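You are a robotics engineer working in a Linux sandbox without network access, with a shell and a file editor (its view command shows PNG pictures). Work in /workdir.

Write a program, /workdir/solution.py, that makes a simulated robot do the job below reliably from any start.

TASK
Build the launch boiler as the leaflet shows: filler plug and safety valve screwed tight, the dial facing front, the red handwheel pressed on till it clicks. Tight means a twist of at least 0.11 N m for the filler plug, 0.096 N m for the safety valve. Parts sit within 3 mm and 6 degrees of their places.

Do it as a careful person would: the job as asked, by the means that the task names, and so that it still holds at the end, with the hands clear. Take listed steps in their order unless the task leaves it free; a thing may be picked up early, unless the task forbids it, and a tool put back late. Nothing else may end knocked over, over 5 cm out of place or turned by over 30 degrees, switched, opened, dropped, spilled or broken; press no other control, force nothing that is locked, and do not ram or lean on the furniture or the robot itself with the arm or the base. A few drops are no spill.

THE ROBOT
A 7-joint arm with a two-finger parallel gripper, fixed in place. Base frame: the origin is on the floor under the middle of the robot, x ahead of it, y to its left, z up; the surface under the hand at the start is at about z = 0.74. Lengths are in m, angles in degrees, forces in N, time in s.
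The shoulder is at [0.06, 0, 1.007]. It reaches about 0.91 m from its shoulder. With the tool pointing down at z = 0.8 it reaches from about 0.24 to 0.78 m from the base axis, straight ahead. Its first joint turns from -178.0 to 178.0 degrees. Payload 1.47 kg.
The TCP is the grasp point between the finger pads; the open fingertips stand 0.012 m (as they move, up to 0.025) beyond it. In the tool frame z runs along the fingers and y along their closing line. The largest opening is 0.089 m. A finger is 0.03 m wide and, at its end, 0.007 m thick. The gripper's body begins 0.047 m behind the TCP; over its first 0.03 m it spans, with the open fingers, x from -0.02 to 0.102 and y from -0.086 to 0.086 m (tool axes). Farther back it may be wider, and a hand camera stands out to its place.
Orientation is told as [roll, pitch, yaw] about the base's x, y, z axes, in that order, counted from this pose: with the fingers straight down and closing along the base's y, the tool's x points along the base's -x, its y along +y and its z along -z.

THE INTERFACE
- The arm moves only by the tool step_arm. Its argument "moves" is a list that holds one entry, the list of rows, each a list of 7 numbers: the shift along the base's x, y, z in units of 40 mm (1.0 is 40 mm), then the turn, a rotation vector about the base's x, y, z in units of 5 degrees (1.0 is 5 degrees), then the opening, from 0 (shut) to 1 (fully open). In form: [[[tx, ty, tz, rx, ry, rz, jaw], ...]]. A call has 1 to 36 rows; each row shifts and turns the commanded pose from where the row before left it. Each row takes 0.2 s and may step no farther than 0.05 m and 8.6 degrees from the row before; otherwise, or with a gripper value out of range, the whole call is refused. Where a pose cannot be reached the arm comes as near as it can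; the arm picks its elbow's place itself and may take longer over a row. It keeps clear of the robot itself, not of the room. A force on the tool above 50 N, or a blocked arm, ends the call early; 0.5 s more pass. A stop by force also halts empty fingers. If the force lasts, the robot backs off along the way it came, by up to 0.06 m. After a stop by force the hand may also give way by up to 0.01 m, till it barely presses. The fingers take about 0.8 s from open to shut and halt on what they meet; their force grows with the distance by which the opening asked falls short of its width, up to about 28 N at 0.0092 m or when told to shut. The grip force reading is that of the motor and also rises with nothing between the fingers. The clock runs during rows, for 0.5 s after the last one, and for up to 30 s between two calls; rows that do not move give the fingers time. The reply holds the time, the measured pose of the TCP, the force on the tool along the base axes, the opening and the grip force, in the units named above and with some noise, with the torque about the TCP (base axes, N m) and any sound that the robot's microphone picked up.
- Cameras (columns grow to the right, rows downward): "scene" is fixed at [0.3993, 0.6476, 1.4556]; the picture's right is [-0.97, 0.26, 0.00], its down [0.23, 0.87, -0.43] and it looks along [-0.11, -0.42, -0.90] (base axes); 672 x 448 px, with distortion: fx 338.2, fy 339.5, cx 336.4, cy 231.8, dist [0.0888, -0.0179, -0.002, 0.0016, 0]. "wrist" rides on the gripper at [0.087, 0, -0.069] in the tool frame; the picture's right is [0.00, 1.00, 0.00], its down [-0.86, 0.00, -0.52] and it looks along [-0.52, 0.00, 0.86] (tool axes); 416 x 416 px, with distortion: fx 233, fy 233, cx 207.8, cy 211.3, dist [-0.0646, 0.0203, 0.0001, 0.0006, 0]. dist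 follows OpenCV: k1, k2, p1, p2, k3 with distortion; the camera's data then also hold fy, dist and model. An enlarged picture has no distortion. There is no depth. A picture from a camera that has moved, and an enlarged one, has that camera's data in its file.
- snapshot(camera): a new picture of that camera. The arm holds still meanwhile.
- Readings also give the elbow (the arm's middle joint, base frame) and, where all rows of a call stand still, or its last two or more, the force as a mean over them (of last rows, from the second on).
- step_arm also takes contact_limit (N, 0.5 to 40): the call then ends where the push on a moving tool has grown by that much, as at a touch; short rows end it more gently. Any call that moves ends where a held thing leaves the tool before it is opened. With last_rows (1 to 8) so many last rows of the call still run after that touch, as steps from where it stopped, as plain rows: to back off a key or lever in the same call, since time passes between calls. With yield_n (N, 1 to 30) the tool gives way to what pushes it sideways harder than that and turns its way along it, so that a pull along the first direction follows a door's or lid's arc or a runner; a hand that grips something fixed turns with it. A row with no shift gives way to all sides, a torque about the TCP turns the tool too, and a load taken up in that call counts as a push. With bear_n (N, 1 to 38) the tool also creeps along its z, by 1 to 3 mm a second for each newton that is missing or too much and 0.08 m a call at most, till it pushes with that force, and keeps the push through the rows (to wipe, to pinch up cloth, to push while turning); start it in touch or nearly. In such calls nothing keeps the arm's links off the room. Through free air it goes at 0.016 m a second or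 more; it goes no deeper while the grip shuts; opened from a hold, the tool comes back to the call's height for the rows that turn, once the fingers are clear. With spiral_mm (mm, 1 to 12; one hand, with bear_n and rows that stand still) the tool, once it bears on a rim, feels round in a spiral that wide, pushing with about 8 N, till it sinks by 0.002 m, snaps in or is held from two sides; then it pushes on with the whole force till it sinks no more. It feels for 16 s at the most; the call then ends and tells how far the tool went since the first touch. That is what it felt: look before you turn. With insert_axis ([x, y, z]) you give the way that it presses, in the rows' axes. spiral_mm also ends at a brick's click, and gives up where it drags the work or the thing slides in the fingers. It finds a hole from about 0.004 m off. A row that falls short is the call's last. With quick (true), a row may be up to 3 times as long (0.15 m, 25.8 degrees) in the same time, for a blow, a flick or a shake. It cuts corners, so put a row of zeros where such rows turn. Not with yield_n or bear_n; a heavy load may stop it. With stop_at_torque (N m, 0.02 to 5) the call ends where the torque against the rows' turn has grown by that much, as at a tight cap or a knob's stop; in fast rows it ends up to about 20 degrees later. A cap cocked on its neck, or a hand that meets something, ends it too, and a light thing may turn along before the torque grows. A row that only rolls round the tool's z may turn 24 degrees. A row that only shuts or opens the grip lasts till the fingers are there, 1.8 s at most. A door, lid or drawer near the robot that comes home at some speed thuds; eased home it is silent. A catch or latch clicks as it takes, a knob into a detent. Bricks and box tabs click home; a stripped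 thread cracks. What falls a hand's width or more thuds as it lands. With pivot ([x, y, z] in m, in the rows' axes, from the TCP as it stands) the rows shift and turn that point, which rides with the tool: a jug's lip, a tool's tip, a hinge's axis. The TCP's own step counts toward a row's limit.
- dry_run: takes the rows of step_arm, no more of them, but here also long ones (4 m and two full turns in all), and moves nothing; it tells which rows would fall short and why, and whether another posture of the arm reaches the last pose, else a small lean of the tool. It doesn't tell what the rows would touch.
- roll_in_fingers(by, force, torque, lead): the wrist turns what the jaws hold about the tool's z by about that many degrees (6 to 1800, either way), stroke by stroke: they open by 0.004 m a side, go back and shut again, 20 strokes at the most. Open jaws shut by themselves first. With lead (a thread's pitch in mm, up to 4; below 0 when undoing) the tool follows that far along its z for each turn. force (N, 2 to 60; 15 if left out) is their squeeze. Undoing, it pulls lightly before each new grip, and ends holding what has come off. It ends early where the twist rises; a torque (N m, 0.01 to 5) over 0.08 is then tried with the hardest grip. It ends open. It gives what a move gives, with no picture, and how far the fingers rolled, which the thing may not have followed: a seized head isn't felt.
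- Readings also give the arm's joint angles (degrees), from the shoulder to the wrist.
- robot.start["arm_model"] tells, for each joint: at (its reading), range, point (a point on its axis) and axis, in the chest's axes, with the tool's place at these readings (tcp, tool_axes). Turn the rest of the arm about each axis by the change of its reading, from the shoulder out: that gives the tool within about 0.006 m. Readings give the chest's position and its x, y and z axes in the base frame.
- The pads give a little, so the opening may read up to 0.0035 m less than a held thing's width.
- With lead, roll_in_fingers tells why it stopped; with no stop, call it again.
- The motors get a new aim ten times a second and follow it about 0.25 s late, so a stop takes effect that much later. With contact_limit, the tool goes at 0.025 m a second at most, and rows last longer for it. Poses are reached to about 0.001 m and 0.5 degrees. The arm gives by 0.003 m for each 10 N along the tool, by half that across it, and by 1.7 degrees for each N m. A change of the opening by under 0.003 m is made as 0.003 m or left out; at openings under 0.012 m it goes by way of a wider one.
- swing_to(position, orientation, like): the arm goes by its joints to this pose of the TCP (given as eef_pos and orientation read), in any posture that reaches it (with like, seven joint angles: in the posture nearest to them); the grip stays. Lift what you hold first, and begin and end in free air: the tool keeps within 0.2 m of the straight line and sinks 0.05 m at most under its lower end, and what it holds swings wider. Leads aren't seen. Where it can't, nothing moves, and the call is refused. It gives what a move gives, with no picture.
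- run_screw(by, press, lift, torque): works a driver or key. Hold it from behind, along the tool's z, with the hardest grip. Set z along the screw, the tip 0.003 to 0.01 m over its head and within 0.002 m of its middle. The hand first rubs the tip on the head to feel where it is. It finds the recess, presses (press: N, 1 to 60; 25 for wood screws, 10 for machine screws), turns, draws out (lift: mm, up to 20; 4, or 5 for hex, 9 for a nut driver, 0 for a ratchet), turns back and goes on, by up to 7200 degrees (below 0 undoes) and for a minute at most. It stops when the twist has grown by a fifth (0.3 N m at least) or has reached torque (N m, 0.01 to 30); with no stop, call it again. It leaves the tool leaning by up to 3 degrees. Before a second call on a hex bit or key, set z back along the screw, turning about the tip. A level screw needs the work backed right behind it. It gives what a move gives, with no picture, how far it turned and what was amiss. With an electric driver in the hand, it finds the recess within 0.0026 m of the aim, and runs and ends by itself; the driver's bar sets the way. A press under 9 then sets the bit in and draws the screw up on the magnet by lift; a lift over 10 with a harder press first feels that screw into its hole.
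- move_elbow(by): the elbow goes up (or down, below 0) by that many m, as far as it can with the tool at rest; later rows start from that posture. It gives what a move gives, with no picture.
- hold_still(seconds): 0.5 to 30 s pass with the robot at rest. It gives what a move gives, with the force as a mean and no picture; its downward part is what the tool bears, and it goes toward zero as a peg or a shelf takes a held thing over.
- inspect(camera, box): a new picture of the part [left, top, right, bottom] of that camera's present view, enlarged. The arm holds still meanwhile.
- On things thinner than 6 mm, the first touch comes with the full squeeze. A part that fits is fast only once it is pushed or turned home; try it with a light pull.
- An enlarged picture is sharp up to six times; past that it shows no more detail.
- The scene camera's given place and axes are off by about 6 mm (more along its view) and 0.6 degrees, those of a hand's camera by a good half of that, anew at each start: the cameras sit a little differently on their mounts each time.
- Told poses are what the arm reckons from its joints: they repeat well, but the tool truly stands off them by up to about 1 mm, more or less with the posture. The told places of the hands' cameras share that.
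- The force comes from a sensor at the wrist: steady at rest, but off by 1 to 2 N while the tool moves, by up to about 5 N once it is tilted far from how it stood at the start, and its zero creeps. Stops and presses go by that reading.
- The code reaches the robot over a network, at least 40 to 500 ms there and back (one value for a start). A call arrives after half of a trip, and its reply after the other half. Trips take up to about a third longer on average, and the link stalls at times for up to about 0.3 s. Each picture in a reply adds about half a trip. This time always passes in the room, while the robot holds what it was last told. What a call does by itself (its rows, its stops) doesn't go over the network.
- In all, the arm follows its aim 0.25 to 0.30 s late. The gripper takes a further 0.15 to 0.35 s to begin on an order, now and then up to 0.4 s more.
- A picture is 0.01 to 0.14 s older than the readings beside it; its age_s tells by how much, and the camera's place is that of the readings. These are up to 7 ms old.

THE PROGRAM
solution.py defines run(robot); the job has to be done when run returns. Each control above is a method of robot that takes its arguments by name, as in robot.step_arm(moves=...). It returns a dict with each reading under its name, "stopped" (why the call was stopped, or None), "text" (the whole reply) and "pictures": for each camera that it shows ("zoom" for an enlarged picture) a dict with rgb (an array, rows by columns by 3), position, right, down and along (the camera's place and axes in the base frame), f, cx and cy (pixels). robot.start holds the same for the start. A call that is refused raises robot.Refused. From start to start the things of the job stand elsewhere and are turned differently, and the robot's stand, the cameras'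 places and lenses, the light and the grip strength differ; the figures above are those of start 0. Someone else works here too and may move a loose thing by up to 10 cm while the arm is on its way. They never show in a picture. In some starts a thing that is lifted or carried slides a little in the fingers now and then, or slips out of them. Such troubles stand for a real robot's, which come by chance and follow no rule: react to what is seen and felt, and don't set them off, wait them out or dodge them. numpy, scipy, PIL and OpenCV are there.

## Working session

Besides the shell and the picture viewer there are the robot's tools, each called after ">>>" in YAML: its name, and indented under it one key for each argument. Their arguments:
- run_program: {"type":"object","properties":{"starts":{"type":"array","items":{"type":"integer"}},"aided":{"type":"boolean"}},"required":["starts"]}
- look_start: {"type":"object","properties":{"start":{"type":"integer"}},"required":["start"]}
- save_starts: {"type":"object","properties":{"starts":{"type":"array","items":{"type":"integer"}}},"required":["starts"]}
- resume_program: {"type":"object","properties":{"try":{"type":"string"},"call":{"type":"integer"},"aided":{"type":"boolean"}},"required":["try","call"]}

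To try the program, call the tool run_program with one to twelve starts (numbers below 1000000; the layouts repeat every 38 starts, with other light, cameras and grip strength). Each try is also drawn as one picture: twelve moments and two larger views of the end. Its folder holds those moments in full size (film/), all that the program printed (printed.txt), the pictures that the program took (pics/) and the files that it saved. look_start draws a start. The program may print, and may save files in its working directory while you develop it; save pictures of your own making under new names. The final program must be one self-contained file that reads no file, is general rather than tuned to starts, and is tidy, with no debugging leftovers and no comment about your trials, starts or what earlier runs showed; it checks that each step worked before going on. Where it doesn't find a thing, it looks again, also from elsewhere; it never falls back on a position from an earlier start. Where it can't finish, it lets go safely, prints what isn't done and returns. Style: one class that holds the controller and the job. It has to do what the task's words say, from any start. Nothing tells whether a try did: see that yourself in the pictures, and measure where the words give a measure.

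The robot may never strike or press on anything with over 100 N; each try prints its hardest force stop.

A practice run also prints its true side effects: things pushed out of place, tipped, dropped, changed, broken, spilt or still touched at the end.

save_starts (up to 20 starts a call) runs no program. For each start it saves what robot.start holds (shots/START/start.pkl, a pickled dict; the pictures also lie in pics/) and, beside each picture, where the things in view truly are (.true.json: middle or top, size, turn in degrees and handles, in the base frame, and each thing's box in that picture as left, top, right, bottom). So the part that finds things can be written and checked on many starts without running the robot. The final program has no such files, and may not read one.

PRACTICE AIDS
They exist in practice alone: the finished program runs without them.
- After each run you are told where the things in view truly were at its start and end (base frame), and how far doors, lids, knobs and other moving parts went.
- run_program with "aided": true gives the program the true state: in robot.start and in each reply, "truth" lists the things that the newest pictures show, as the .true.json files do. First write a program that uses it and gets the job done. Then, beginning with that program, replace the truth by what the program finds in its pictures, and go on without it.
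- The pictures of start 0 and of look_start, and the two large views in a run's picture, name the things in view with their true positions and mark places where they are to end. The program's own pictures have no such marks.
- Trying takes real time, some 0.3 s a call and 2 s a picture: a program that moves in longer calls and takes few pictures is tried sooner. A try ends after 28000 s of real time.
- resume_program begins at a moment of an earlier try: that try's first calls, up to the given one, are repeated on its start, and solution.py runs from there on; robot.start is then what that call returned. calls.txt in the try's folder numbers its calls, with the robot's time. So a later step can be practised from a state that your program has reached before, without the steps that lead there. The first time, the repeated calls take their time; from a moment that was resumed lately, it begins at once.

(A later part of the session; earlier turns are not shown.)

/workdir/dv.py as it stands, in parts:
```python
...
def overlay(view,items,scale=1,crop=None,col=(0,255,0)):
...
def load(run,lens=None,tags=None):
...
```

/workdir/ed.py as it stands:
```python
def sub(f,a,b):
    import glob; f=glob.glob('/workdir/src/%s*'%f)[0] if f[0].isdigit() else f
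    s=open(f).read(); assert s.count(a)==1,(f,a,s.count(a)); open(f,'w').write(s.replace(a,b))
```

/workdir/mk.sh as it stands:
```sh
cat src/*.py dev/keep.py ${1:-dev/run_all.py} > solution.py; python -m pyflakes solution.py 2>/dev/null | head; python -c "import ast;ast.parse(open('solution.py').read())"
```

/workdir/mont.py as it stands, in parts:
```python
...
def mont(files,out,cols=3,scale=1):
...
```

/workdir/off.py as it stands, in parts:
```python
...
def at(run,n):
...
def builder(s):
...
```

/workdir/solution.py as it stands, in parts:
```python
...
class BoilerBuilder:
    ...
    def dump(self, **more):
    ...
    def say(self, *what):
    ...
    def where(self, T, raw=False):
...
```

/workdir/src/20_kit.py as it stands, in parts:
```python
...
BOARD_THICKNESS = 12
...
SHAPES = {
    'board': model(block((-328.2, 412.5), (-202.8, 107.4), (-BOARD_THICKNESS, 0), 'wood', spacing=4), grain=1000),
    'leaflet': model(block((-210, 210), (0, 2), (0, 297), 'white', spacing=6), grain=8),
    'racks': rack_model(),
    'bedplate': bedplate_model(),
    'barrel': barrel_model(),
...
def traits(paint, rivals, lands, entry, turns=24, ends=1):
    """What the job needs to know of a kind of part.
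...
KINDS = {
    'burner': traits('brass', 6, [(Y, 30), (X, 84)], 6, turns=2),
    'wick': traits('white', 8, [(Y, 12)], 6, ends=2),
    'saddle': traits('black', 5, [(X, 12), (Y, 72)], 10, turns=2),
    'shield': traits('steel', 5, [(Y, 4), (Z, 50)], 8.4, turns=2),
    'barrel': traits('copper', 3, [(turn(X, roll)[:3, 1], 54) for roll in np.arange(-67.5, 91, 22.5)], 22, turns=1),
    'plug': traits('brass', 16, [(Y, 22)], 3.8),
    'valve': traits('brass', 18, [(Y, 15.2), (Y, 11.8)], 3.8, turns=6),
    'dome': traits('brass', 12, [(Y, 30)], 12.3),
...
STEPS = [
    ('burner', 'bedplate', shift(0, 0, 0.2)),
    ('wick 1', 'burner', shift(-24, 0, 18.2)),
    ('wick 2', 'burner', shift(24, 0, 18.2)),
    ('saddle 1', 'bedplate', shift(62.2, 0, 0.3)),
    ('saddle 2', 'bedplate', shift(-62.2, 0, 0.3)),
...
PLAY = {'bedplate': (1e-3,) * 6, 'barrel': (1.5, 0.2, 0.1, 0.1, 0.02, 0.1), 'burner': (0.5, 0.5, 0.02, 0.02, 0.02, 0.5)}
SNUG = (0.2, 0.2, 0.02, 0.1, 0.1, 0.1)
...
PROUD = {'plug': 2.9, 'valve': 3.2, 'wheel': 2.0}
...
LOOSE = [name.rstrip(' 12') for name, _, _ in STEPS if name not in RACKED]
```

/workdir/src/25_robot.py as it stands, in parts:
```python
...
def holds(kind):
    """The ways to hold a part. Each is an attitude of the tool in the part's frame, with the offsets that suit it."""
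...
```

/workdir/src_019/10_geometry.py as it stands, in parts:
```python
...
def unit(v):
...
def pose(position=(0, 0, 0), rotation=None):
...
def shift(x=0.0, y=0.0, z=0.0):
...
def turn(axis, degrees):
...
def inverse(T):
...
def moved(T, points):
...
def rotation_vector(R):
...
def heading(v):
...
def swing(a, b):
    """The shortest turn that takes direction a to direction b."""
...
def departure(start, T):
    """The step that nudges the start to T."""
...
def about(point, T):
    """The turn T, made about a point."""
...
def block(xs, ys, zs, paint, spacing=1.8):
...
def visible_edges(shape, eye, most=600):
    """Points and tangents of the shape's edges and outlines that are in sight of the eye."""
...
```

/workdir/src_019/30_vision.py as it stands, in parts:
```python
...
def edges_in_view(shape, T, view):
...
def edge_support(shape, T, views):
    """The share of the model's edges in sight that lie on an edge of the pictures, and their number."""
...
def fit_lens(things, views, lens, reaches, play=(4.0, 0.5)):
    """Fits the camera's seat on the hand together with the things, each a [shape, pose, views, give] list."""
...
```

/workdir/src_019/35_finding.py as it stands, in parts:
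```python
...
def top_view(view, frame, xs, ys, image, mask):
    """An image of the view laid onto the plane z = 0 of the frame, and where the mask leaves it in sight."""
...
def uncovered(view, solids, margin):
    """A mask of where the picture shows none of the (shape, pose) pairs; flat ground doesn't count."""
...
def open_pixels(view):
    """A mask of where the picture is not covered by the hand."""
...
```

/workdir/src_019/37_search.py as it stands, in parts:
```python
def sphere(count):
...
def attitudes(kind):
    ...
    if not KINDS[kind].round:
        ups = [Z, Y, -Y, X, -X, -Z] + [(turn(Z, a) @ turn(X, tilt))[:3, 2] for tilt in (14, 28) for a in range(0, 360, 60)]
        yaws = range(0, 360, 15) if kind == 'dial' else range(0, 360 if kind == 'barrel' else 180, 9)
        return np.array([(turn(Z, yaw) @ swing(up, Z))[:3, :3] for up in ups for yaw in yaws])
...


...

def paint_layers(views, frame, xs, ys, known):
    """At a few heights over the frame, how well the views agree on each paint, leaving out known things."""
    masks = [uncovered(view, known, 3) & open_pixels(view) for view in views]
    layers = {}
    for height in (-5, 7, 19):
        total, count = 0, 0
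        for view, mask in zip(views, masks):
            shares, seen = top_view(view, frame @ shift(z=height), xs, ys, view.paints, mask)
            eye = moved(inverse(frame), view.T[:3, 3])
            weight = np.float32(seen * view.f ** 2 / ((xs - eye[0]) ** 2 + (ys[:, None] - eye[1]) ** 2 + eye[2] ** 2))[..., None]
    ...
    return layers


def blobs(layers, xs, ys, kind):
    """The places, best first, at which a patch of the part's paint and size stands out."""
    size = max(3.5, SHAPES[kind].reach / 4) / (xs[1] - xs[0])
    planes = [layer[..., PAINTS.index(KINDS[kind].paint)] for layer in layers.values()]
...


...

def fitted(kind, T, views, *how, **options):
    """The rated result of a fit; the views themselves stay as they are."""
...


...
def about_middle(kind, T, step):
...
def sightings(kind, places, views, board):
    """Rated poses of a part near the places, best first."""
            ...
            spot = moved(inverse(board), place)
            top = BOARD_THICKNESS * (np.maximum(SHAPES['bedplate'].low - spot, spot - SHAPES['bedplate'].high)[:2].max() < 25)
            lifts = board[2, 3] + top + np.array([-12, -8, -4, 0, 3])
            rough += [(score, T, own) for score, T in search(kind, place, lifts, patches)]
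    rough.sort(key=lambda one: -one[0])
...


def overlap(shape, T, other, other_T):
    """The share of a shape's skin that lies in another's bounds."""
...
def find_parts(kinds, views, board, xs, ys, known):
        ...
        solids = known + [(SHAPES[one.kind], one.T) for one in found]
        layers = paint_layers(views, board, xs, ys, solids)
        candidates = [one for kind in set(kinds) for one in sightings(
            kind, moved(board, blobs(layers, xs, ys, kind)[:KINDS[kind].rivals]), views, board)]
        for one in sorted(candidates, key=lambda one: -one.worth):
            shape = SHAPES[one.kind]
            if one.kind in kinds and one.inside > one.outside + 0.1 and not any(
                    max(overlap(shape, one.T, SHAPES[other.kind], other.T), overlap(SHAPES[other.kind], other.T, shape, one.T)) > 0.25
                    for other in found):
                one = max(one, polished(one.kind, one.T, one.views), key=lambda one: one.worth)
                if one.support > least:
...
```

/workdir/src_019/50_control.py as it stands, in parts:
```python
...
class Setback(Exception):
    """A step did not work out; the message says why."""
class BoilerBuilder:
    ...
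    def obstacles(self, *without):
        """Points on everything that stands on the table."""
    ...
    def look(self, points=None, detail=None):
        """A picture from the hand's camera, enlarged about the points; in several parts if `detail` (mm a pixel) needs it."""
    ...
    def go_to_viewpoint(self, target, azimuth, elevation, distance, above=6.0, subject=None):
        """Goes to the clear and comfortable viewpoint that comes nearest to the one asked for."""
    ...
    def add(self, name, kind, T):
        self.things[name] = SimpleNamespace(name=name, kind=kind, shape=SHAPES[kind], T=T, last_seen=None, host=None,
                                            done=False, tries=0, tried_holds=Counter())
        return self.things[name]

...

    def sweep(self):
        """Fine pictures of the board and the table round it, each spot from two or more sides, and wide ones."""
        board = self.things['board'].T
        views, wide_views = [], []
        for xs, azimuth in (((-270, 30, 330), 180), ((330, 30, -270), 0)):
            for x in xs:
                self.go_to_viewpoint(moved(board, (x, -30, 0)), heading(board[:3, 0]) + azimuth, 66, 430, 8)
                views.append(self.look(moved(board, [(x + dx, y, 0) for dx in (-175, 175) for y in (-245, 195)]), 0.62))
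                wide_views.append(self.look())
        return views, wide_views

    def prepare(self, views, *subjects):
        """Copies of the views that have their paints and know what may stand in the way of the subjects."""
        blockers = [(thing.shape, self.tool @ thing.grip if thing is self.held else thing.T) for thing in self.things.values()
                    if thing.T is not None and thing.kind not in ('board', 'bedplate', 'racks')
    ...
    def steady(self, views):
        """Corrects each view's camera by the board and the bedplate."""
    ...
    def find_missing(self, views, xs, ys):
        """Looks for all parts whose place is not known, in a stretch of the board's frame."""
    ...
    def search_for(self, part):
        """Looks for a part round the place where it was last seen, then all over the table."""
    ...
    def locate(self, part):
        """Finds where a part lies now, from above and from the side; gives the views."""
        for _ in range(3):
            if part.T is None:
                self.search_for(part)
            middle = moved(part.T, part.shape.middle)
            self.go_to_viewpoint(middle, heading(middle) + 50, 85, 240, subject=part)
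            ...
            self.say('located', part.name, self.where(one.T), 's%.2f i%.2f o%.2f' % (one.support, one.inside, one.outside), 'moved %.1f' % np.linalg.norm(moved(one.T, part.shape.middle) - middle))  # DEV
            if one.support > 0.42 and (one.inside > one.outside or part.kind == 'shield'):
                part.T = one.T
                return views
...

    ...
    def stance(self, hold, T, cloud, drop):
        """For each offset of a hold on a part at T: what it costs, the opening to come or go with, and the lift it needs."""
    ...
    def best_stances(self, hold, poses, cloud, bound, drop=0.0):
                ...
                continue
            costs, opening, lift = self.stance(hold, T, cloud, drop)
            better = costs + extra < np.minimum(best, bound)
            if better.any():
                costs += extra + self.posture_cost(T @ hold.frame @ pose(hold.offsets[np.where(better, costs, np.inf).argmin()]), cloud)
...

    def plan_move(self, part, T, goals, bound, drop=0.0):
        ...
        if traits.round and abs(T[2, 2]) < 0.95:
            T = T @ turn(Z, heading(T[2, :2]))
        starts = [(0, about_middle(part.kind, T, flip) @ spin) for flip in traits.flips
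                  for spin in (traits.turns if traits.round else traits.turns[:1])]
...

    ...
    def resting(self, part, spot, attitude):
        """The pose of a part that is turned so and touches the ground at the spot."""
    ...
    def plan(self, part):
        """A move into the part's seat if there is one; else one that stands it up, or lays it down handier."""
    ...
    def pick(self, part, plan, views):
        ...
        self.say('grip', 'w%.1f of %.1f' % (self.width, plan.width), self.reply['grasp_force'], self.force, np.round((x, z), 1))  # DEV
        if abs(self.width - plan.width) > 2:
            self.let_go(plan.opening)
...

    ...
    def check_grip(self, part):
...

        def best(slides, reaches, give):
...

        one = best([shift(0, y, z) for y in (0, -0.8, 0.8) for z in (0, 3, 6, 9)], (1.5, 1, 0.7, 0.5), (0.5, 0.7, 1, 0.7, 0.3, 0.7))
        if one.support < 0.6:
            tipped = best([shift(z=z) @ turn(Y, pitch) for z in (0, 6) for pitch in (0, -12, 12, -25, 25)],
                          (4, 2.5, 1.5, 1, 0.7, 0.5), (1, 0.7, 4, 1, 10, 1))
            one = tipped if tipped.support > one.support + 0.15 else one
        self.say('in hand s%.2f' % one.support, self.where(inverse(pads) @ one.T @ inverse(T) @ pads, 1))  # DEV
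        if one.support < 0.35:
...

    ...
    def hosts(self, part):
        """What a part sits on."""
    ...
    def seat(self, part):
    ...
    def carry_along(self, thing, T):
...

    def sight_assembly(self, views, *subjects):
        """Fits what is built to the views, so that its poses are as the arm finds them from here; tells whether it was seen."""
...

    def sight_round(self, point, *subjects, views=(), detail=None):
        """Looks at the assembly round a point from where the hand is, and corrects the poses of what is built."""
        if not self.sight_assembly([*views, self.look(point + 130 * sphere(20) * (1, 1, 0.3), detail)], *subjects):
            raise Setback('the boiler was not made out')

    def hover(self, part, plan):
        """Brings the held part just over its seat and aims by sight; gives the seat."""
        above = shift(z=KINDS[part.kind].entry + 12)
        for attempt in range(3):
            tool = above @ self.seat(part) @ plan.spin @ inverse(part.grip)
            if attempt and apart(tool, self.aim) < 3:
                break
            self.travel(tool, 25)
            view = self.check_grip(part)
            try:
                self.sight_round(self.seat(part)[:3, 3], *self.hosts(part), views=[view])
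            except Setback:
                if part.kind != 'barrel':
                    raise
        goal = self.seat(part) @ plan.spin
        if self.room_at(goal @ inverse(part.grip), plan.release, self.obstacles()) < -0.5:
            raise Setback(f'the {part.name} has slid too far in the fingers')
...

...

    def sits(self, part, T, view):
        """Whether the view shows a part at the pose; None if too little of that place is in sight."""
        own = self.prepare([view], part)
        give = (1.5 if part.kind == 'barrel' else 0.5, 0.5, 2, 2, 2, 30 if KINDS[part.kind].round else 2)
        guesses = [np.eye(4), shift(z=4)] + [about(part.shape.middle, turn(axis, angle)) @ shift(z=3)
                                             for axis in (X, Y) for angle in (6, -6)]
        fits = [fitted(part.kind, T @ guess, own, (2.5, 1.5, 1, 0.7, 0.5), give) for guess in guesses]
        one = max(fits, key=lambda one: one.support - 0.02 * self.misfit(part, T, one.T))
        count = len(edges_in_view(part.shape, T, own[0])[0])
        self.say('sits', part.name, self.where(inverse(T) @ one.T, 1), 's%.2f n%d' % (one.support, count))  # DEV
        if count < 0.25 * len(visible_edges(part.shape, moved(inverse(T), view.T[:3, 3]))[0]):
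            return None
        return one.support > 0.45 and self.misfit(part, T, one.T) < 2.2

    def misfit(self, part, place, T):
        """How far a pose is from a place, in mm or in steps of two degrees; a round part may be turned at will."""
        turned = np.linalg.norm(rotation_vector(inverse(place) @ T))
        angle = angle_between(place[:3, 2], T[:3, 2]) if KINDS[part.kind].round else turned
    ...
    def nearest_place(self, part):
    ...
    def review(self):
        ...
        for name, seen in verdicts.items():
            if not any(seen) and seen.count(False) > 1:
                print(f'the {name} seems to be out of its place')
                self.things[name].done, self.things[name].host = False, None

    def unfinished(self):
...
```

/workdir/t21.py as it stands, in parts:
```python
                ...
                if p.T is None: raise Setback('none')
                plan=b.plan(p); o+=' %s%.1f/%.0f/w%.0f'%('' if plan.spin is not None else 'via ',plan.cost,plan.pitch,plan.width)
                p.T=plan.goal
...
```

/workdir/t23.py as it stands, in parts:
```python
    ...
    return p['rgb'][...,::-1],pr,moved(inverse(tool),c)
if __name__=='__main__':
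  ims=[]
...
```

View /workdir/v/a.png

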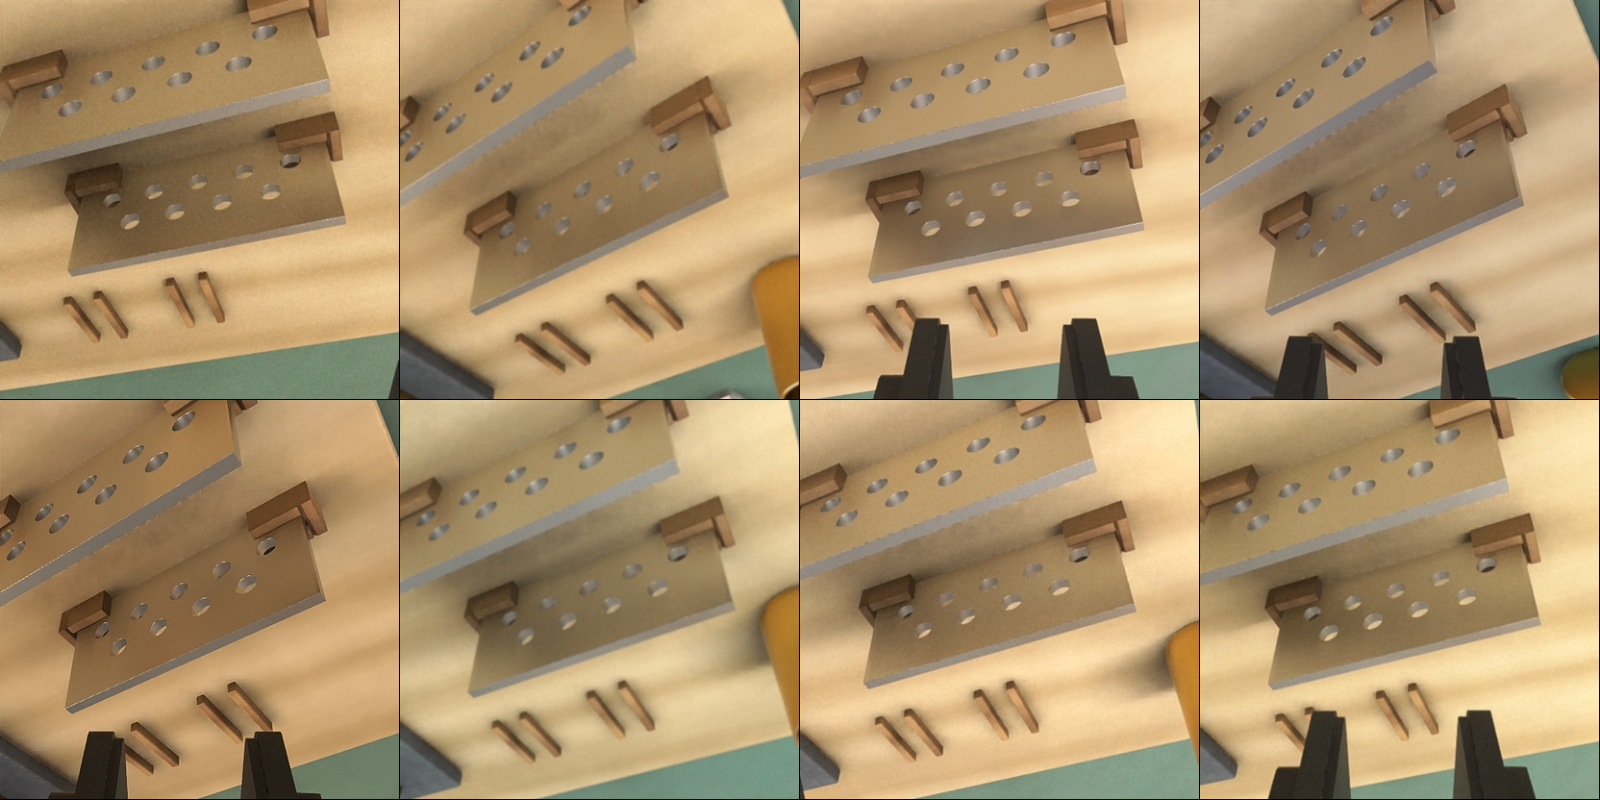

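```bash
cd /workdir && cat > /tmp/e2.py <<'EOF'
import sys; sys.path.insert(0,'/workdir')
from ed import sub
sub('20',"[(Y, 15.2), (Y, 11.8)]","[(Y, 15.2), (X, 17.55), (Y, 11.8), (X, 11.8)]")
sub('20',"'shield': traits('steel', 5,","'shield': traits('steel', 300,")
# search
sub('37',"""        ups = [Z, Y, -Y, X, -X, -Z] + [(turn(Z, a) @ turn(X, tilt))[:3, 2] for tilt in (14, 28) for a in range(0, 360, 60)]
""","""        ups = [Z, Y, -Y, X, -X, -Z, *sphere(44), *[(turn(Z, a) @ turn(X, 14))[:3, 2] for a in range(0, 360, 60)]]
""")
sub('37',"""    \"\"\"The places, best first, at which a patch of the part's paint and size stands out.\"\"\"
""","""    \"\"\"The places, best first, at which a patch of the part's paint and size stands out; a mirroring part may be anywhere.\"\"\"
    if KINDS[kind].paint == 'steel':
        return np.array([(x, y, 15) for x in np.arange(xs[0] + 25, xs[-1], 50) for y in np.arange(ys[0] + 25, ys[-1], 50)])
""")
sub('37',"""            top = BOARD_THICKNESS * (np.maximum(SHAPES['bedplate'].low - spot, spot - SHAPES['bedplate'].high)[:2].max() < 25)
            lifts = board[2, 3] + top + np.array([-12, -8, -4, 0, 3])
""","""            by_bedplate = np.maximum(SHAPES['bedplate'].low - spot, spot - SHAPES['bedplate'].high)[:2].max() < 25
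            lifts = board[2, 3] + np.arange(-BOARD_THICKNESS, 29 if by_bedplate else 9, 4)
""")
sub('37',"""def paint_layers(views, frame, xs, ys, known):
    \"\"\"At a few heights over the frame, how well the views agree on each paint, leaving out known things.\"\"\"
    masks = [uncovered(view, known, 3) & open_pixels(view) for view in views]
    layers = {}
    for height in (-5, 7, 19):
        total, count = 0, 0
        for view, mask in zip(views, masks):
            shares, seen = top_view(view, frame @ shift(z=height), xs, ys, view.paints, mask)
""","""def paint_layers(views, frame, xs, ys):
    \"\"\"At a few heights over the frame, how well the views agree on each paint.\"\"\"
    layers = {}
    for height in (-5, 7, 19):
        total, count = 0, 0
        for view in views:
            shares, seen = top_view(view, frame @ shift(z=height), xs, ys, view.paints, view.open)
""")
sub('37',"""        layers = paint_layers(views, board, xs, ys, solids)
        candidates = [one for kind in set(kinds) for one in sightings(
            kind, moved(board, blobs(layers, xs, ys, kind)[:KINDS[kind].rivals]), views, board)]
        for one in sorted(candidates, key=lambda one: -one.worth):
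            shape = SHAPES[one.kind]
            if one.kind in kinds and one.inside > one.outside + 0.1 and not any(
                    max(overlap(shape, one.T, SHAPES[other.kind], other.T), overlap(SHAPES[other.kind], other.T, shape, one.T)) > 0.25
                    for other in found):
""","""        masked = [SimpleNamespace(**{**vars(view), 'open': uncovered(view, solids, 3) & open_pixels(view)}) for view in views]
        layers = paint_layers(masked, board, xs, ys)
        candidates = [one for kind in set(kinds) for one in sightings(
            kind, moved(board, blobs(layers, xs, ys, kind)[:KINDS[kind].rivals]), masked if kind == 'shield' else views, board)]
        for one in sorted(candidates, key=lambda one: -one.worth):
            shape = SHAPES[one.kind]
            taken = [(SHAPES[other.kind], other.T) for other in found] + [solid for solid in known if solid[0] is shape]
            if one.kind in kinds and has_its_paint(one, 0.1) and not any(
                    max(overlap(shape, one.T, *other), overlap(*other, shape, one.T)) > 0.25 for other in taken):
""")
sub('37',"""def fitted(kind, T, views, *how, **options):""","""def has_its_paint(one, margin):
    \"\"\"Whether a rated pose stands out by the part's paint; a mirroring part has none and must show more of its edges.\"\"\"
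    return one.support > 0.5 if KINDS[one.kind].paint == 'steel' else one.inside > max(0.35, one.outside + margin)


def fitted(kind, T, views, *how, **options):""")

# control
sub('50',"""    def sweep(self):
        \"\"\"Fine pictures of the board and the table round it, each spot from two or more sides, and wide ones.\"\"\"
""","""    def sweep(self, swerve=0):
        \"\"\"Fine pictures of the board and the table round it, each spot from two or more sides, and wide ones.\"\"\"
""")
sub('50',"heading(board[:3, 0]) + azimuth, 66, 430, 8)","heading(board[:3, 0]) + azimuth + swerve, 66, 430, 8)")
sub('50',"""        board = self.things['board'].T
        if part.last_seen is not None:
            x, y, _ = moved(inverse(board), part.last_seen)
            views = []
            for azimuth, elevation in ((-70, 62), (10, 85), (70, 62)):
                centre = moved(board, (x, y, 0))
                self.go_to_viewpoint(centre, heading(centre) + azimuth, elevation, 360)
                views.append(self.look(moved(board, [(x + dx, y + dy, 0) for dx in (-130, 130) for dy in (-130, 130)]), 0.6))
            self.find_missing(self.steady(views), (x - 150, x + 150), (y - 150, y + 150))
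        if part.T is None:
            views = self.steady(self.sweep()[0])
""","""        board, swerve = self.things['board'].T, (0, 40, -40, 75, -75)[part.searches % 5]
        part.searches += 1
        if part.last_seen is not None:
            x, y, _ = moved(inverse(board), part.last_seen)
            views, part.last_seen = [], None
            for azimuth, elevation in ((-70, 62), (10, 85), (70, 62)):
                centre = moved(board, (x, y, 0))
                self.go_to_viewpoint(centre, heading(centre) + azimuth + swerve / 2, elevation, 360)
                views.append(self.look(moved(board, [(x + dx, y + dy, 0) for dx in (-130, 130) for dy in (-130, 130)]), 0.6))
            self.find_missing(self.steady(views), (x - 150, x + 150), (y - 150, y + 150))
        if part.T is None:
            views = self.steady(self.sweep(swerve)[0])
""")
sub('50',"done=False, tries=0, tried_holds=Counter())","done=False, tries=0, searches=0, doubts=0, tried_holds=Counter())")
sub('50',"""        for _ in range(3):
            if part.T is None:
                self.search_for(part)
            middle""","""        searches = part.searches
        for _ in range(4):
            if part.T is None:
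                part.last_seen = part.last_seen if part.searches == searches else None
                self.search_for(part)
            middle""")
sub('50',"""            if one.support > 0.42 and (one.inside > one.outside or part.kind == 'shield'):
""","""            singles = [edge_support(part.shape, one.T, [view]) for view in one.views]
            if one.support > 0.42 and has_its_paint(one, 0) and all(support > 0.3 or count < 20 for support, count in singles):
""")
sub('50',"""            T = T @ turn(Z, heading(T[2, :2]))
""","""            T = T @ turn(Z, heading(T[2, :2]) + 90 * (part.kind == 'valve'))
""")
sub('50',"""            costs, opening, lift = self.stance(hold, T, cloud, drop)
""","""            costs, opening, lift = self.stance(hold, T, cloud, drop)
            costs += np.linalg.norm(hold.centres @ (T @ hold.frame)[:2, :3].T, axis=1) / 60
""")
sub('50',"if abs(self.width - plan.width) > 2:","if abs(self.width - plan.width) > 3:")
sub('50',"""        if one.support < 0.6:
            tipped = best([shift(z=z) @ turn(Y, pitch) for z in (0, 6) for pitch in (0, -12, 12, -25, 25)],
                          (4, 2.5, 1.5, 1, 0.7, 0.5), (1, 0.7, 4, 1, 10, 1))
            one = tipped if tipped.support > one.support + 0.15 else one
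""","""        if one.support < 0.9:
            pitches = (-5, 5, -12, 12, -22, 22) + (-35, 35, -50, 50, -70, 70) * bool(one.support < 0.5)
            tipped = best([shift(z=z) @ turn(Y, pitch) for z in (0, 6) for pitch in pitches],
                          (4, 2.5, 1.5, 1, 0.7, 0.5), (1, 0.7, 4, 1, 10, 1))
            self.say('pitch? s%.2f vs %.2f' % (tipped.support, one.support), self.where(inverse(pads) @ tipped.T @ inverse(T) @ pads, 1)) if tipped.support > one.support + 0.04 else 0  # DEV
            one = tipped if tipped.support > one.support + 0.1 else one
""")
a=open('/workdir/src/50_control.py').read()
i=a.index("    def sight_assembly("); j=a.index("    def hover(")
a=a[:i]+'''    def sight_round(self, point, *subjects, views=(), detail=None):
        """Looks at the assembly round a point, and corrects the poses of what is built to how the arm finds them from here."""
        views = [*views, self.look(point + 130 * sphere(20) * (1, 1, 0.3), detail)]
        bedplate, barrel = self.things['bedplate'], self.things['barrel']
        built = list({thing.name: thing for thing in (bedplate, barrel, *subjects) if thing is bedplate or thing.host}.values())
        things = [[thing.shape, thing.T, self.prepare(views, thing), PLAY.get(thing.kind, SNUG)] for thing in built]
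        lens = fit_lens(things, [view for thing in things for view in thing[2]], self.lens, (4, 2.5, 1.5, 1, 0.7, 0.5), (1.0, 0.1))
        supports, counts = np.transpose([edge_support(*thing[:3]) for thing in things])
        change = views[0].told @ self.lens @ inverse(views[0].told @ lens)
        middle = subjects[0].T[:3, 3]
        change = pose(moved(change, middle)) @ turn(Z, rotation_vector(change)[2]) @ pose(-middle)
        self.say('assembly', (moved(change, middle) - middle).round(1), 'yaw %.2f' % rotation_vector(change)[2], *['%s %s s%.2f n%d' % (b.name, (departure(b.T, t[1])[:3]).round(1), s, n) for b, t, s, n in zip(built, things, supports, counts)])  # DEV
        if counts[supports > 0.4].sum() > 60:
            for thing, (_, T, _, _), support in zip(built, things, supports):
                self.carry_along(thing, change @ T if support > 0.4 else thing.T)
        for thing, support, count in zip(built, supports, counts):
            if thing is not bedplate and thing is subjects[0] and support < 0.35 and count > 150:
                self.shaken = True
                raise Setback(f'the {thing.name} was not made out')

'''+a[j:]
open('/workdir/src/50_control.py','w').write(a)
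sub('50',"""            try:
                self.sight_round(self.seat(part)[:3, 3], *self.hosts(part), views=[view])
            except Setback:
                if part.kind != 'barrel':
                    raise
""","""            self.sight_round(self.seat(part)[:3, 3], *self.hosts(part), views=[view])
""")
a=open('/workdir/src/50_control.py').read()
i=a.index("    def sits("); j=a.index("    def misfit(")
a=a[:i]+'''    def sits(self, part, T, view):
        """Whether the view shows a part at the pose, and not plainly raised or cocked; None if too little of it is in sight."""
        own = self.prepare([view], part)
        count = len(edges_in_view(part.shape, T, own[0])[0])
        if count < 0.25 * len(visible_edges(part.shape, moved(inverse(T), view.T[:3, 3]))[0]):
            return None
        give = (1.5 if part.kind == 'barrel' else 0.5, 0.5, 2, 2, 2, 30 if KINDS[part.kind].round else 2)
        guesses = [np.eye(4), shift(z=4)] + [about(part.shape.middle, turn(axis, angle)) @ shift(z=3)
                                             for axis in (X, Y) for angle in (6, -6)]
        fits = [fitted(part.kind, T @ guess, own, (2.5, 1.5, 1, 0.7, 0.5), give) for guess in guesses]
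        fits.append(fitted(part.kind, T, own, (1.2, 0.7, 0.5), np.divide(give, 8)))
        there = max((one.support for one in fits if self.misfit(part, T, one.T) < 2.2), default=0)
        one = max(fits, key=lambda one: one.support)  # DEV
        self.say('sits', part.name, 's%.2f n%d' % (there, count), 'best %.2f' % one.support, self.where(inverse(T) @ one.T, 1))  # DEV
        return there > max(0.45, max(one.support for one in fits) - 0.12)

'''+a[j:]
open('/workdir/src/50_control.py','w').write(a)
sub('50',"""            if not any(seen) and seen.count(False) > 1:
                print(f'the {name} seems to be out of its place')
                self.things[name].done, self.things[name].host = False, None
""","""            part = self.things[name]
            if not any(seen) and seen.count(False) > 1 and part.doubts < 2:
                print(f'the {name} seems to be out of its place')
                part.done, part.host, part.doubts = False, None, part.doubts + 1
""")
EOF
python /tmp/e2.py && sh mk.sh && grep -n 'assembly' runs/019_start81/log.txt | tail -14 | cut -c1-150; grep -h 'assembly' runs/019_*/log.txt | grep -v start81 | python -c "
import sys,re,collections
D=collections.defaultdict(list)
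for l in sys.stdin:
    for n,s,c in re.findall(r'([a-z ]+) \[[^\]]*\] s([\d.]+) n(\d+)',l):
        if int(c)>150: D[n.strip()].append(float(s))
for k,v in D.items(): print(k,len(v),sorted(v)[:22])"
```

```text
178:[920 1611s p140] assembly [-0.4  0.3  0.4] yaw -0.02 bedplate [-0.  0.  0.] s0.36 n214 barrel [-0.3 -0.   0. ] s0.20 n579
187:[961 1696s p147] assembly [0.4 0.4 1. ] yaw 0.03 bedplate [0. 0. 0.] s0.89 n86 barrel [0. 0. 0.] s0.34 n448
189:[964 1698s p149] assembly [-0.1  0.1  0.4] yaw -0.00 bedplate [-0.  0. -0.] s0.89 n89 barrel [ 0. -0.  0.] s0.34 n465
193:[989 1728s p151] assembly [ 0.5 -0.3 -0.1] yaw 0.01 bedplate [-0.  0. -0.] s0.85 n91 barrel [1.5 0.  0. ] s0.35 n455
197:[1011 1754s p153] assembly [ 0.  -0.4 -0.1] yaw 0.02 bedplate [-0. -0.  0.] s0.89 n90 barrel [ 1.  0. -0.] s0.40 n455
202:[1037 1800s p154] assembly [-0.9  0.7  0.7] yaw -0.01 bedplate [-0. -0.  0.] s0.61 n178 barrel [0.4 0.  0. ] s0.24 n490
211:[1077 1880s p164] assembly [ 1.  -0.4  1.3] yaw 0.01 bedplate [-0.  0. -0.] s0.40 n43 barrel [1.9 0.  0. ] s0.26 n485
226:[1160 2039s p176] assembly [0.1 0.2 0. ] yaw 0.02 bedplate [ 0. -0. -0.] s0.88 n92 barrel [-0.3  0.1  0. ] s0.27 n498
235:[1201 2112s p183] assembly [-1.   1.1  0. ] yaw -0.02 bedplate [-0.  0.  0.] s0.39 n215 barrel [-2.4 -0.   0. ] s0.27 n589
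244:[1244 2198s p190] assembly [-0.3  0.4  0.2] yaw 0.00 bedplate [ 0. -0. -0.] s0.84 n93 barrel [-1.1  0.   0. ] s0.35 n463
247:[1268 2229s p191] assembly [-0.7  0.1  0.4] yaw -0.01 bedplate [-0. -0.  0.] s0.66 n177 barrel [0.3 0.1 0. ] s0.24 n501
250:[1281 2264s p195] assembly [-0.5 -0.5  0.7] yaw -0.01 bedplate [-0. -0.  0.] s0.66 n162 barrel [0.2 0.1 0. ] s0.24 n484
254:[1295 2302s p199] assembly [-0.7  0.2  0.5] yaw -0.01 bedplate [-0. -0.  0.] s0.71 n167 barrel [0.8 0.1 0. ] s0.25 n488
257:[1305 2333s p203] assembly [-0.7  0.2  0.5] yaw -0.01 bedplate [-0. -0.  0.] s0.71 n166 barrel [0.7 0.  0. ] s0.25 n482
bedplate 243 [0.36, 0.36, 0.37, 0.38, 0.39, 0.39, 0.39, 0.39, 0.39, 0.39, 0.4, 0.4, 0.4, 0.41, 0.41, 0.41, 0.42, 0.43, 0.43, 0.44, 0.44, 0.44]
burner 32 [0.6, 0.62, 0.64, 0.64, 0.65, 0.66, 0.67, 0.67, 0.68, 0.68, 0.68, 0.69, 0.69, 0.7, 0.7, 0.7, 0.7, 0.7, 0.71, 0.71, 0.71, 0.71]
barrel 140 [0.2, 0.24, 0.24, 0.24, 0.25, 0.25, 0.26, 0.27, 0.27, 0.28, 0.34, 0.34, 0.35, 0.35, 0.37, 0.39, 0.4, 0.41, 0.41, 0.42, 0.42, 0.42]
dome 2 [0.64, 0.65]
separator 2 [0.77, 0.84]
separator top 1 [0.71]
funnel 2 [0.64, 0.67]
```

```bash
cd /workdir && python - <<'EOF'
from ed import sub
sub('50',"counts[supports > 0.4].sum() > 60","counts[supports > 0.35].sum() > 60")
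sub('50',"change @ T if support > 0.4 else thing.T","change @ T if support > 0.35 else thing.T")
sub('50',"support < 0.35 and count > 150","support < 0.3 and count > 150")
EOF
cat > t25.py <<'EOF'
from off import *
import re,collections
R=collections.defaultdict(list)
for run in ('019_start80','019_start77','019_start93'):
    L=open('runs/%s/log.txt'%run).read()
    hits=re.findall(r'p(\d+)\] sits ([a-z 12]+?) \(',L); b=at(run,30); seen=collections.Counter()
    for n,name in hits:
        seen[name]+=1
        if seen[name]>4: continue
        k=b.S[int(n)]
        for nm,T in k['things'].items(): b.things[nm].T=T
        part=b.things[name]; v=b.view(int(n)); b.held=None; b.say=lambda *a:None
        T=b.nearest_place(part)
        if k['tag']=='review': T=shift(z=-PROUD.get(part.kind,0))@T
        r=b.sits(part,T,v)
        if r is None: continue
        R[part.kind].append(''.join('T' if x else 'n' if x is None else 'f' for x in (r,b.sits(part,shift(z=-4)@T,v),b.sits(part,about_middle(part.kind,shift(z=-3)@T,turn(X,8)),v),b.sits(part,shift(7,5)@T,v))))
for k,v in R.items(): print(k,' '.join(v))
EOF
cat > t26.py <<'EOF'
from off import *
run='019_start76'; b=at(run,70); K=[k for k in b.S.values() if k['n']>=70]
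print([(k['n'],k['tag'],cv2.imdecode(k['picture']['rgb'],1).shape[:2]) for k in K[:34]])
EOF
(time python t25.py) 2>&1 | tail -22 & python t26.py; wait
```

```text
[(70, 'review', (416, 818)), (71, 'review', (416, 416)), (72, 'review', (416, 416)), (73, 'review', (416, 416)), (74, 'review', (416, 416)), (75, 'review', (416, 416)), (76, 'shield 1', (800, 812)), (77, 'shield 1', (808, 813)), (78, 'shield 1', (804, 814)), (79, 'shield 1', (800, 1184)), (80, 'shield 1', (416, 416)), (81, 'shield 1', (800, 1184)), (82, 'shield 1', (416, 416)), (83, 'shield 1', (803, 1181)), (84, 'shield 1', (416, 416)), (85, 'shield 1', (803, 1186)), (86, 'shield 1', (416, 416)), (87, 'shield 1', (803, 1188)), (88, 'shield 1', (416, 416)), (89, 'shield 1', (801, 809)), (90, 'shield 1', (416, 416)), (91, 'shield 1', (800, 812)), (92, 'shield 1', (806, 813)), (93, 'shield 1', (804, 814)), (94, 'shield 1', (803, 1184)), (95, 'shield 1', (416, 416)), (96, 'shield 1', (803, 1181)), (97, 'shield 1', (416, 416)), (98, 'shield 1', (800, 1184)), (99, 'shield 1', (416, 416)), (100, 'shield 1', (800, 1186)), (101, 'shield 1', (416, 416)), (102, 'shield 1', (800, 1186)), (103, 'shield 1', (416, 416))]
burner Tfff Tfff Tfff
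wick Tfff Tfff Tfff Tfff Tfff Tfff
saddle Tfff Tfff Tfff TTfn TTff Tffn TfTf Tffn Tfff Tfff TffT TffT Tfff Tfff Tfff fTfn TTff fTTT
shield TTff TTff Tfff Tfff Tfff TTff TTfT TTff Tfff TfTf Tfff
barrel TTff Tfff Tfff Tfff Tfff Tfff Tfff Tfff
plug Tfff Tfff Tfff Tfff Tfff Tfff
valve Tfff Tfff Tfff Tfff TfTf Tfff
dome Tfff Tnnf Tnnf Tnnf Tfff TnnT
dial Tfff Tfff Tfff Tfff Tfff Tfff
wheel Tfff ffff Tfff Tfff Tfff TffT Tffn
separator Tfff TfTT TfTT TTTT Tfff TTff
separator top Tfff Tfff Tfff Tfff Tfff Tfff
bend TfTf TfTf TTTf TTTf
funnel TTff Tfff Tfff Tfff
funnel top Tfff Tfff Tfff Tfff

real	1m21.198s
user	1m33.375s
sys	0m0.720s
```

```bash
cd /workdir && cat > t26.py <<'EOF'
from off import *
run='019_start76'; b=at(run,76); B=b.things['board'].T; p=b.things['shield 1']
for ns,xs,ys in (((76,77,78),(-390,-90),(-200,100)),((79,81,83,85,87,89),(-480,540),(-242,240))):
    t=time.time(); p.T=None
    views=b.steady([b.view(n) for n in ns]); b.find_missing(views,xs,ys); print(time.time()-t)
    if p.T is not None and len(ns)==3: mont([overlay(v,[(p.shape,p.T)],crop=(moved(p.T,p.shape.middle),90,500)) for v in views],'v/a.png',3)
EOF
python t26.py; cat t20.py | head -30
```

```text
found shield (-238.8 -51.1 5.6 | 6.9 178.8 -179.8) s0.84 i0.60 o0.60
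19.054290056228638
found shield (-232.8 -52.8 31.4 | 35.1 174.2 -177.9) s0.90 i0.60 o0.60
84.92340397834778
from off import *
for k in KINDS:
    t=time.time(); h=holds(k); print(k,len(h),'%.1fs'%(time.time()-t),[(tuple(a.round(2)),w,round(min([x.costs.min() for x in h if x.width==w and (x.axis==a).all()],default=99),2)) for a,w in KINDS[k].lands][:4])
```

View /workdir/v/a.png

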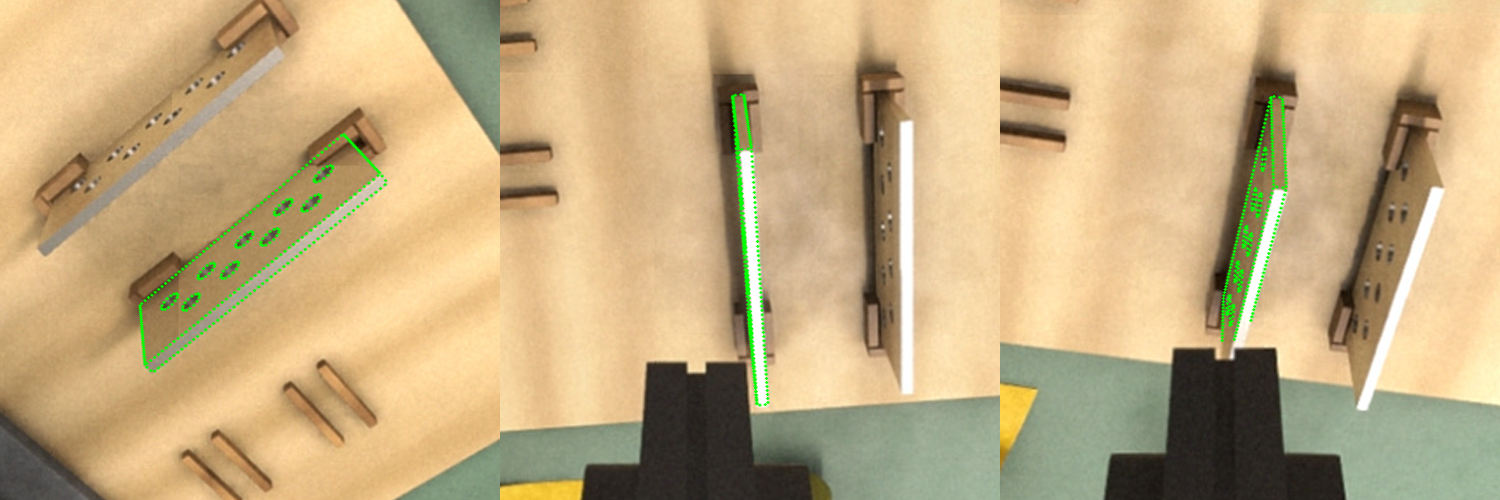

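```bash
cd /workdir && python - <<'EOF'
from ed import sub
sub('20',"""        for u in (1, -1):
            solids += [block((-243.2 + s * 35""","""        solids += [block((-243.2 + s * 50.5, -243.2 + s * 55), (y - 10, y + 10), (0, 9), 'brown') for y in (-51.5, -103)]
        for u in (1, -1):
            solids += [block((-243.2 + s * 35""")
EOF
cat > t27.py <<'EOF'
from off import *
from scipy.spatial import ConvexHull
def rest_down(kind,rng):
    sh=SHAPES[kind]; P=sh.cloud[ConvexHull(sh.cloud).vertices]; c=sh.skin.mean(0)
    if kind=='valve': c=np.array([0,0,17.])
    d=unit(rng.normal(size=3)); h=lambda d: ((P-c)@d.T).max(0)
    for s in [0.12]*40+[0.04]*40+[0.01]*40+[0.003]*30:
        e=unit(d+s*rng.normal(size=(24,3))); k=h(e).argmin()
        if h(e)[k]<h(d): d=e[k]
    return d
def scatter(b,p,rng,d=None):
    B=b.things['board'].T; a=p.T[:3,3]; g=b.seat(p)[:3,3]; cloud=b.obstacles(p); tree=cKDTree(cloud)
    d=rest_down(p.kind,rng) if d is None else d
    for _ in range(500):
        spot=a+(g-a)*rng.uniform(0,1)**1.5+rng.normal(size=3)*45
        R=turn(Z,rng.uniform(0,360))@swing(d,-Z); spot[2]=B[2,3]
        T=b.resting(p,spot,R); q=moved(inverse(B),moved(T,p.shape.cloud))
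        inside=lambda sh:((q[:,:2]>sh.low[:2])&(q[:,:2]<sh.high[:2])).all(1)
        on=inside(SHAPES['board']).mean(); bed=inside(SHAPES['bedplate']).mean()
        if q[:,1].min()<-240 or q[:,1].max()>190: continue
        if on==0: T=shift(z=-12)@T
        elif on<0.8: continue
        if bed>0.8: T=shift(z=12)@T
        elif bed>0: continue
        q=moved(T,p.shape.cloud); q=q[q[:,2]>q[:,2].min()+2]
        if tree.query(q)[0].min()>1.8 : return T,d
def run_plans(b,p):
    o=''
    try:
        for _ in range(4):
            plan=b.plan(p); o+=' %s%.1f/%.0f/w%.0f'%('' if plan.spin is not None else 'via ',plan.cost,plan.pitch,plan.width)
            p.T=plan.goal
            if plan.spin is not None: return o
            R=pose(rotation=p.T[:3,:3])
            if p.kind in LOOSE or p.kind=='saddle': p.T=b.resting(p,moved(p.T,p.shape.middle)*(1,1,0)+Z*(b.table+12),swing(R[:3,2],Z)@R if R[2,2]>.9 else R)
        return o+' LOOP FAIL'
    except Setback as e: return o+' FAIL'
if __name__=='__main__':
  s=int(sys.argv[1]); N=int(sys.argv[2]); only=sys.argv[3:]
  b=builder(s); rng=np.random.default_rng(s)
  for name,host,seat in STEPS:
    p=b.things[name]; T0=p.T; out=[]
    if (not only or p.kind in only) and name[-1]!='2':
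      for i in range(N):
        p.T=T0; p.T,d=scatter(b,p,rng); t=time.time(); w=moved(inverse(b.things['board'].T),moved(p.T,p.shape.middle)); Tk=p.T
        o=run_plans(b,p)
        if 'FAIL' in o: pickle.dump((s,name,Tk),open('fails.pkl','ab'))
        out.append('d%s'%str(d.round(1)).replace(' ','').replace('0.','.')+('@%.0f,%.0f,%.0f'%tuple(w) if 'FAIL' in o else '')+o+(' (%.0fs)'%(time.time()-t) if time.time()-t>15 else ''))
      print(s,name,':',' | '.join(out),flush=True)
    p.T=b.things[host].T@seat; p.host=host
EOF
rm -f fails.pkl; (timeout 570 python t27.py 7 6 > /tmp/o1.txt 2>&1 & timeout 570 python t27.py 20 6 > /tmp/o2.txt 2>&1; wait); cat /tmp/o1.txt /tmp/o2.txt
```

```text
7 burner : d[-..-1.] 1.0/0/w30 | d[.-.-1.] 1.0/0/w30 | d[-.-.1.] via 5.8/-112/w30 via 3.6/-75/w30 1.0/0/w30 | d[-.-1..] via 4.4/-68/w84 1.0/0/w30 | d[.-.1.] via 4.1/-135/w30 4.3/-45/w30 | d[.-.-1.] 1.2/0/w30
7 wick 1 : d[-.4-.9-.] via 9.6/82/w12 2.7/0/w12 | d[.21.-.] via 9.9/82/w12 2.7/0/w12 | d[-.6.8.] via 9.4/45/w12 2.7/0/w12 | d[-.11..] via 9.9/82/w12 2.7/0/w12 | d[-.11.-.] via 9.3/38/w12 2.7/0/w12 | d[.9.4.]@-190,81,6 FAIL (18s)
7 saddle 1 : d[-1.-..] via 7.4/68/w72 0.9/0/w12 | d[1..-.] 6.0/-45/w72 | d[-1.-.-.] via 9.0/75/w72 0.9/0/w12 | d[-1.-.-.] via 5.8/75/w72 0.9/0/w12 | d[.-.1.] via 5.4/-128/w12 via 7.5/-68/w12 0.9/0/w12 | d[1..-.] via 6.3/-75/w72 0.9/0/w12
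7 shield 1 : d[-.-1.-.]@-278,-2,2 via 9.4/180/w50 via 1.3/90/w4 via 1.3/90/w4 via 1.3/90/w4 LOOP FAIL | d[.-1..] via 8.9/180/w50 10.3/-60/w4 | d[.1..]@-169,-175,2 via 8.0/0/w50 via 1.3/-90/w4 via 1.3/-90/w4 via 1.3/-90/w4 LOOP FAIL | d[.-1.-.] via 7.7/180/w50 8.4/-45/w4 | d[.-1..] via 8.8/180/w50 8.4/45/w4 | d[.-1.-.]@-275,1,2 via 8.3/180/w50 via 1.3/90/w4 via 1.3/90/w4 via 1.3/90/w4 LOOP FAIL
Traceback (most recent call last):
  File "/workdir/t27.py", line 45, in <module>
    p.T=T0; p.T,d=scatter(b,p,rng); t=time.time(); w=moved(inverse(b.things['board'].T),moved(p.T,p.shape.middle)); Tk=p.T
            ^^^^^
TypeError: cannot unpack non-iterable NoneType object
20 burner : d[..7.7] via 1.9/112/w84 via 8.6/75/w84 1.0/0/w30 | d[.-.7.7] via 3.4/-105/w84 via 8.6/-75/w84 1.0/0/w30 | d[.-.1.] via 5.4/-142/w30 3.7/-45/w30 | d[-.1..]@-262,-158,15 FAIL | d[-.-.7.7] via 2.1/-105/w84 via 8.6/-75/w84 1.0/0/w30 | d[..-1.] 1.0/0/w30
20 wick 1 : d[.7-.7-.] via 2.4/90/w12 via 9.2/38/w12 2.7/0/w12 (50s) | d[.5-.9.]@20,-28,18 FAIL (181s) | d[1.-.1-.] via 8.2/30/w12 2.7/0/w12 | d[1..1-.] via 2.4/90/w12 via 9.2/38/w12 2.7/0/w12 (58s) | d[.5-.9-.] via 2.6/90/w12 via 9.2/38/w12 2.7/0/w12 (58s) | d[-.4-.9.] via 2.7/90/w12 via 9.2/38/w12 2.7/0/w12 (57s)
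20 saddle 1 : d[-1...] 6.3/68/w72 | d[-1...] 11.4/68/w72 | d[-1..-.] via 6.0/75/w72 0.9/0/w12 | d[1.-.-.] via 2.3/-90/w72 5.0/-60/w72 | d[1.-..] 6.8/-75/w72 | d[-..-1.] 0.9/0/w12
20 shield 1 : d[.-1.-.] via 10.0/180/w50 10.1/60/w4 | d[.-1.-.] via 7.7/165/w50 9.5/60/w4 | d[-.-1.-.]@-201,-146,2 FAIL | d[-.-1..] via 7.5/165/w50 9.5/60/w4 | d[-.1..] via 8.0/0/w50 10.1/-60/w4 | d[-.-1.-.] via 8.7/165/w50 9.5/60/w4
Traceback (most recent call last):
  File "/workdir/t27.py", line 45, in <module>
    p.T=T0; p.T,d=scatter(b,p,rng); t=time.time(); w=moved(inverse(b.things['board'].T),moved(p.T,p.shape.middle)); Tk=p.T
            ^^^^^
TypeError: cannot unpack non-iterable NoneType object
```

```bash
cd /workdir && cat > t28.py <<'EOF'
from t27 import *
import cProfile,pstats
def state(s,name):
    b=builder(s)
    for n,host,seat in STEPS:
        if n==name: break
        b.things[n].T=b.things[host].T@seat; b.things[n].host=host
    return b
def fails():
    f=open('fails.pkl','rb'); out=[]
    while 1:
        try: out.append(pickle.load(f))
        except EOFError: return out
if __name__=='__main__':
    s,name,T=[f for f in fails() if f[1]=='wick 1'][0]; b=state(s,name); p=b.things[name]; p.T=T; holds('wick')
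    cProfile.run('print(run_plans(b,p))','/tmp/prof'); pstats.Stats('/tmp/prof').sort_stats('cumtime').print_stats(14)
    b=state(20,name); p=b.things[name]; p.T=b.resting(p,moved(b.things['board'].T,(-100,-130,0)),turn(Y,90))
    cProfile.run('print(run_plans(b,p))','/tmp/prof'); pstats.Stats('/tmp/prof').sort_stats('cumtime').print_stats(14)
EOF
python t28.py | grep -v '^$' | cut -c1-130
```

```text
 FAIL
Fri Dec 25 19:26:31 2026    /tmp/prof
         2980905 function calls in 21.904 seconds
   Ordered by: cumulative time
   List reduced from 147 to 14 due to restriction <14>
   ncalls  tottime  percall  cumtime  percall filename:lineno(function)
        1    0.000    0.000   21.904   21.904 {built-in method builtins.exec}
        1    0.000    0.000   21.904   21.904 <string>:1(<module>)
        1    0.000    0.000   21.904   21.904 /workdir/t27.py:27(run_plans)
        1    0.000    0.000   21.904   21.904 src/50_control.py:524(plan)
       27    0.017    0.001   21.755    0.806 src/50_control.py:472(plan_move)
     1174    0.373    0.000   21.160    0.018 src/50_control.py:455(best_stances)
        1    0.001    0.001   20.351   20.351 src/50_control.py:562(plan_lying)
    24604    1.191    0.000   20.098    0.001 src/50_control.py:429(stance)
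     5514    7.923    0.001   14.293    0.003 /workdir/src/25_robot.py:35(hand_gaps)
   263017    6.863    0.000    6.863    0.000 {method 'reduce' of 'numpy.ufunc' objects}
    90799    0.038    0.000    6.280    0.000 {method 'all' of 'numpy.ndarray' objects}
    24631    1.591    0.000    4.234    0.000 src/50_control.py:94(ground_gap)
    50449    1.184    0.000    1.191    0.000 /workdir/src/10_geometry.py:49(moved)
 via 8.7/30/w12 2.7/0/w12
Fri Dec 25 19:26:49 2026    /tmp/prof
         1338657 function calls in 17.729 seconds
   Ordered by: cumulative time
   List reduced from 158 to 14 due to restriction <14>
   ncalls  tottime  percall  cumtime  percall filename:lineno(function)
        1    0.000    0.000   17.729   17.729 {built-in method builtins.exec}
        1    0.000    0.000   17.729   17.729 <string>:1(<module>)
        1    0.000    0.000   17.729   17.729 /workdir/t27.py:27(run_plans)
        2    0.000    0.000   17.728    8.864 src/50_control.py:524(plan)
        3    0.003    0.001   17.701    5.900 src/50_control.py:472(plan_move)
      100    0.094    0.001   17.591    0.176 src/50_control.py:455(best_stances)
     2544    0.282    0.000   15.724    0.006 src/50_control.py:429(stance)
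     3465    7.077    0.002   14.782    0.004 /workdir/src/25_robot.py:35(hand_gaps)
        2    0.000    0.000   13.315    6.658 src/50_control.py:529(plan_final)
    83373    4.717    0.000    4.717    0.000 {method 'reduce' of 'numpy.ufunc' objects}
        1    0.000    0.000    4.413    4.413 src/50_control.py:537(plan_standing)
    44127    0.024    0.000    4.039    0.000 {method 'all' of 'numpy.ndarray' objects}
    42357    2.655    0.000    3.049    0.000 /workdir/src/25_robot.py:46(<genexpr>)
```

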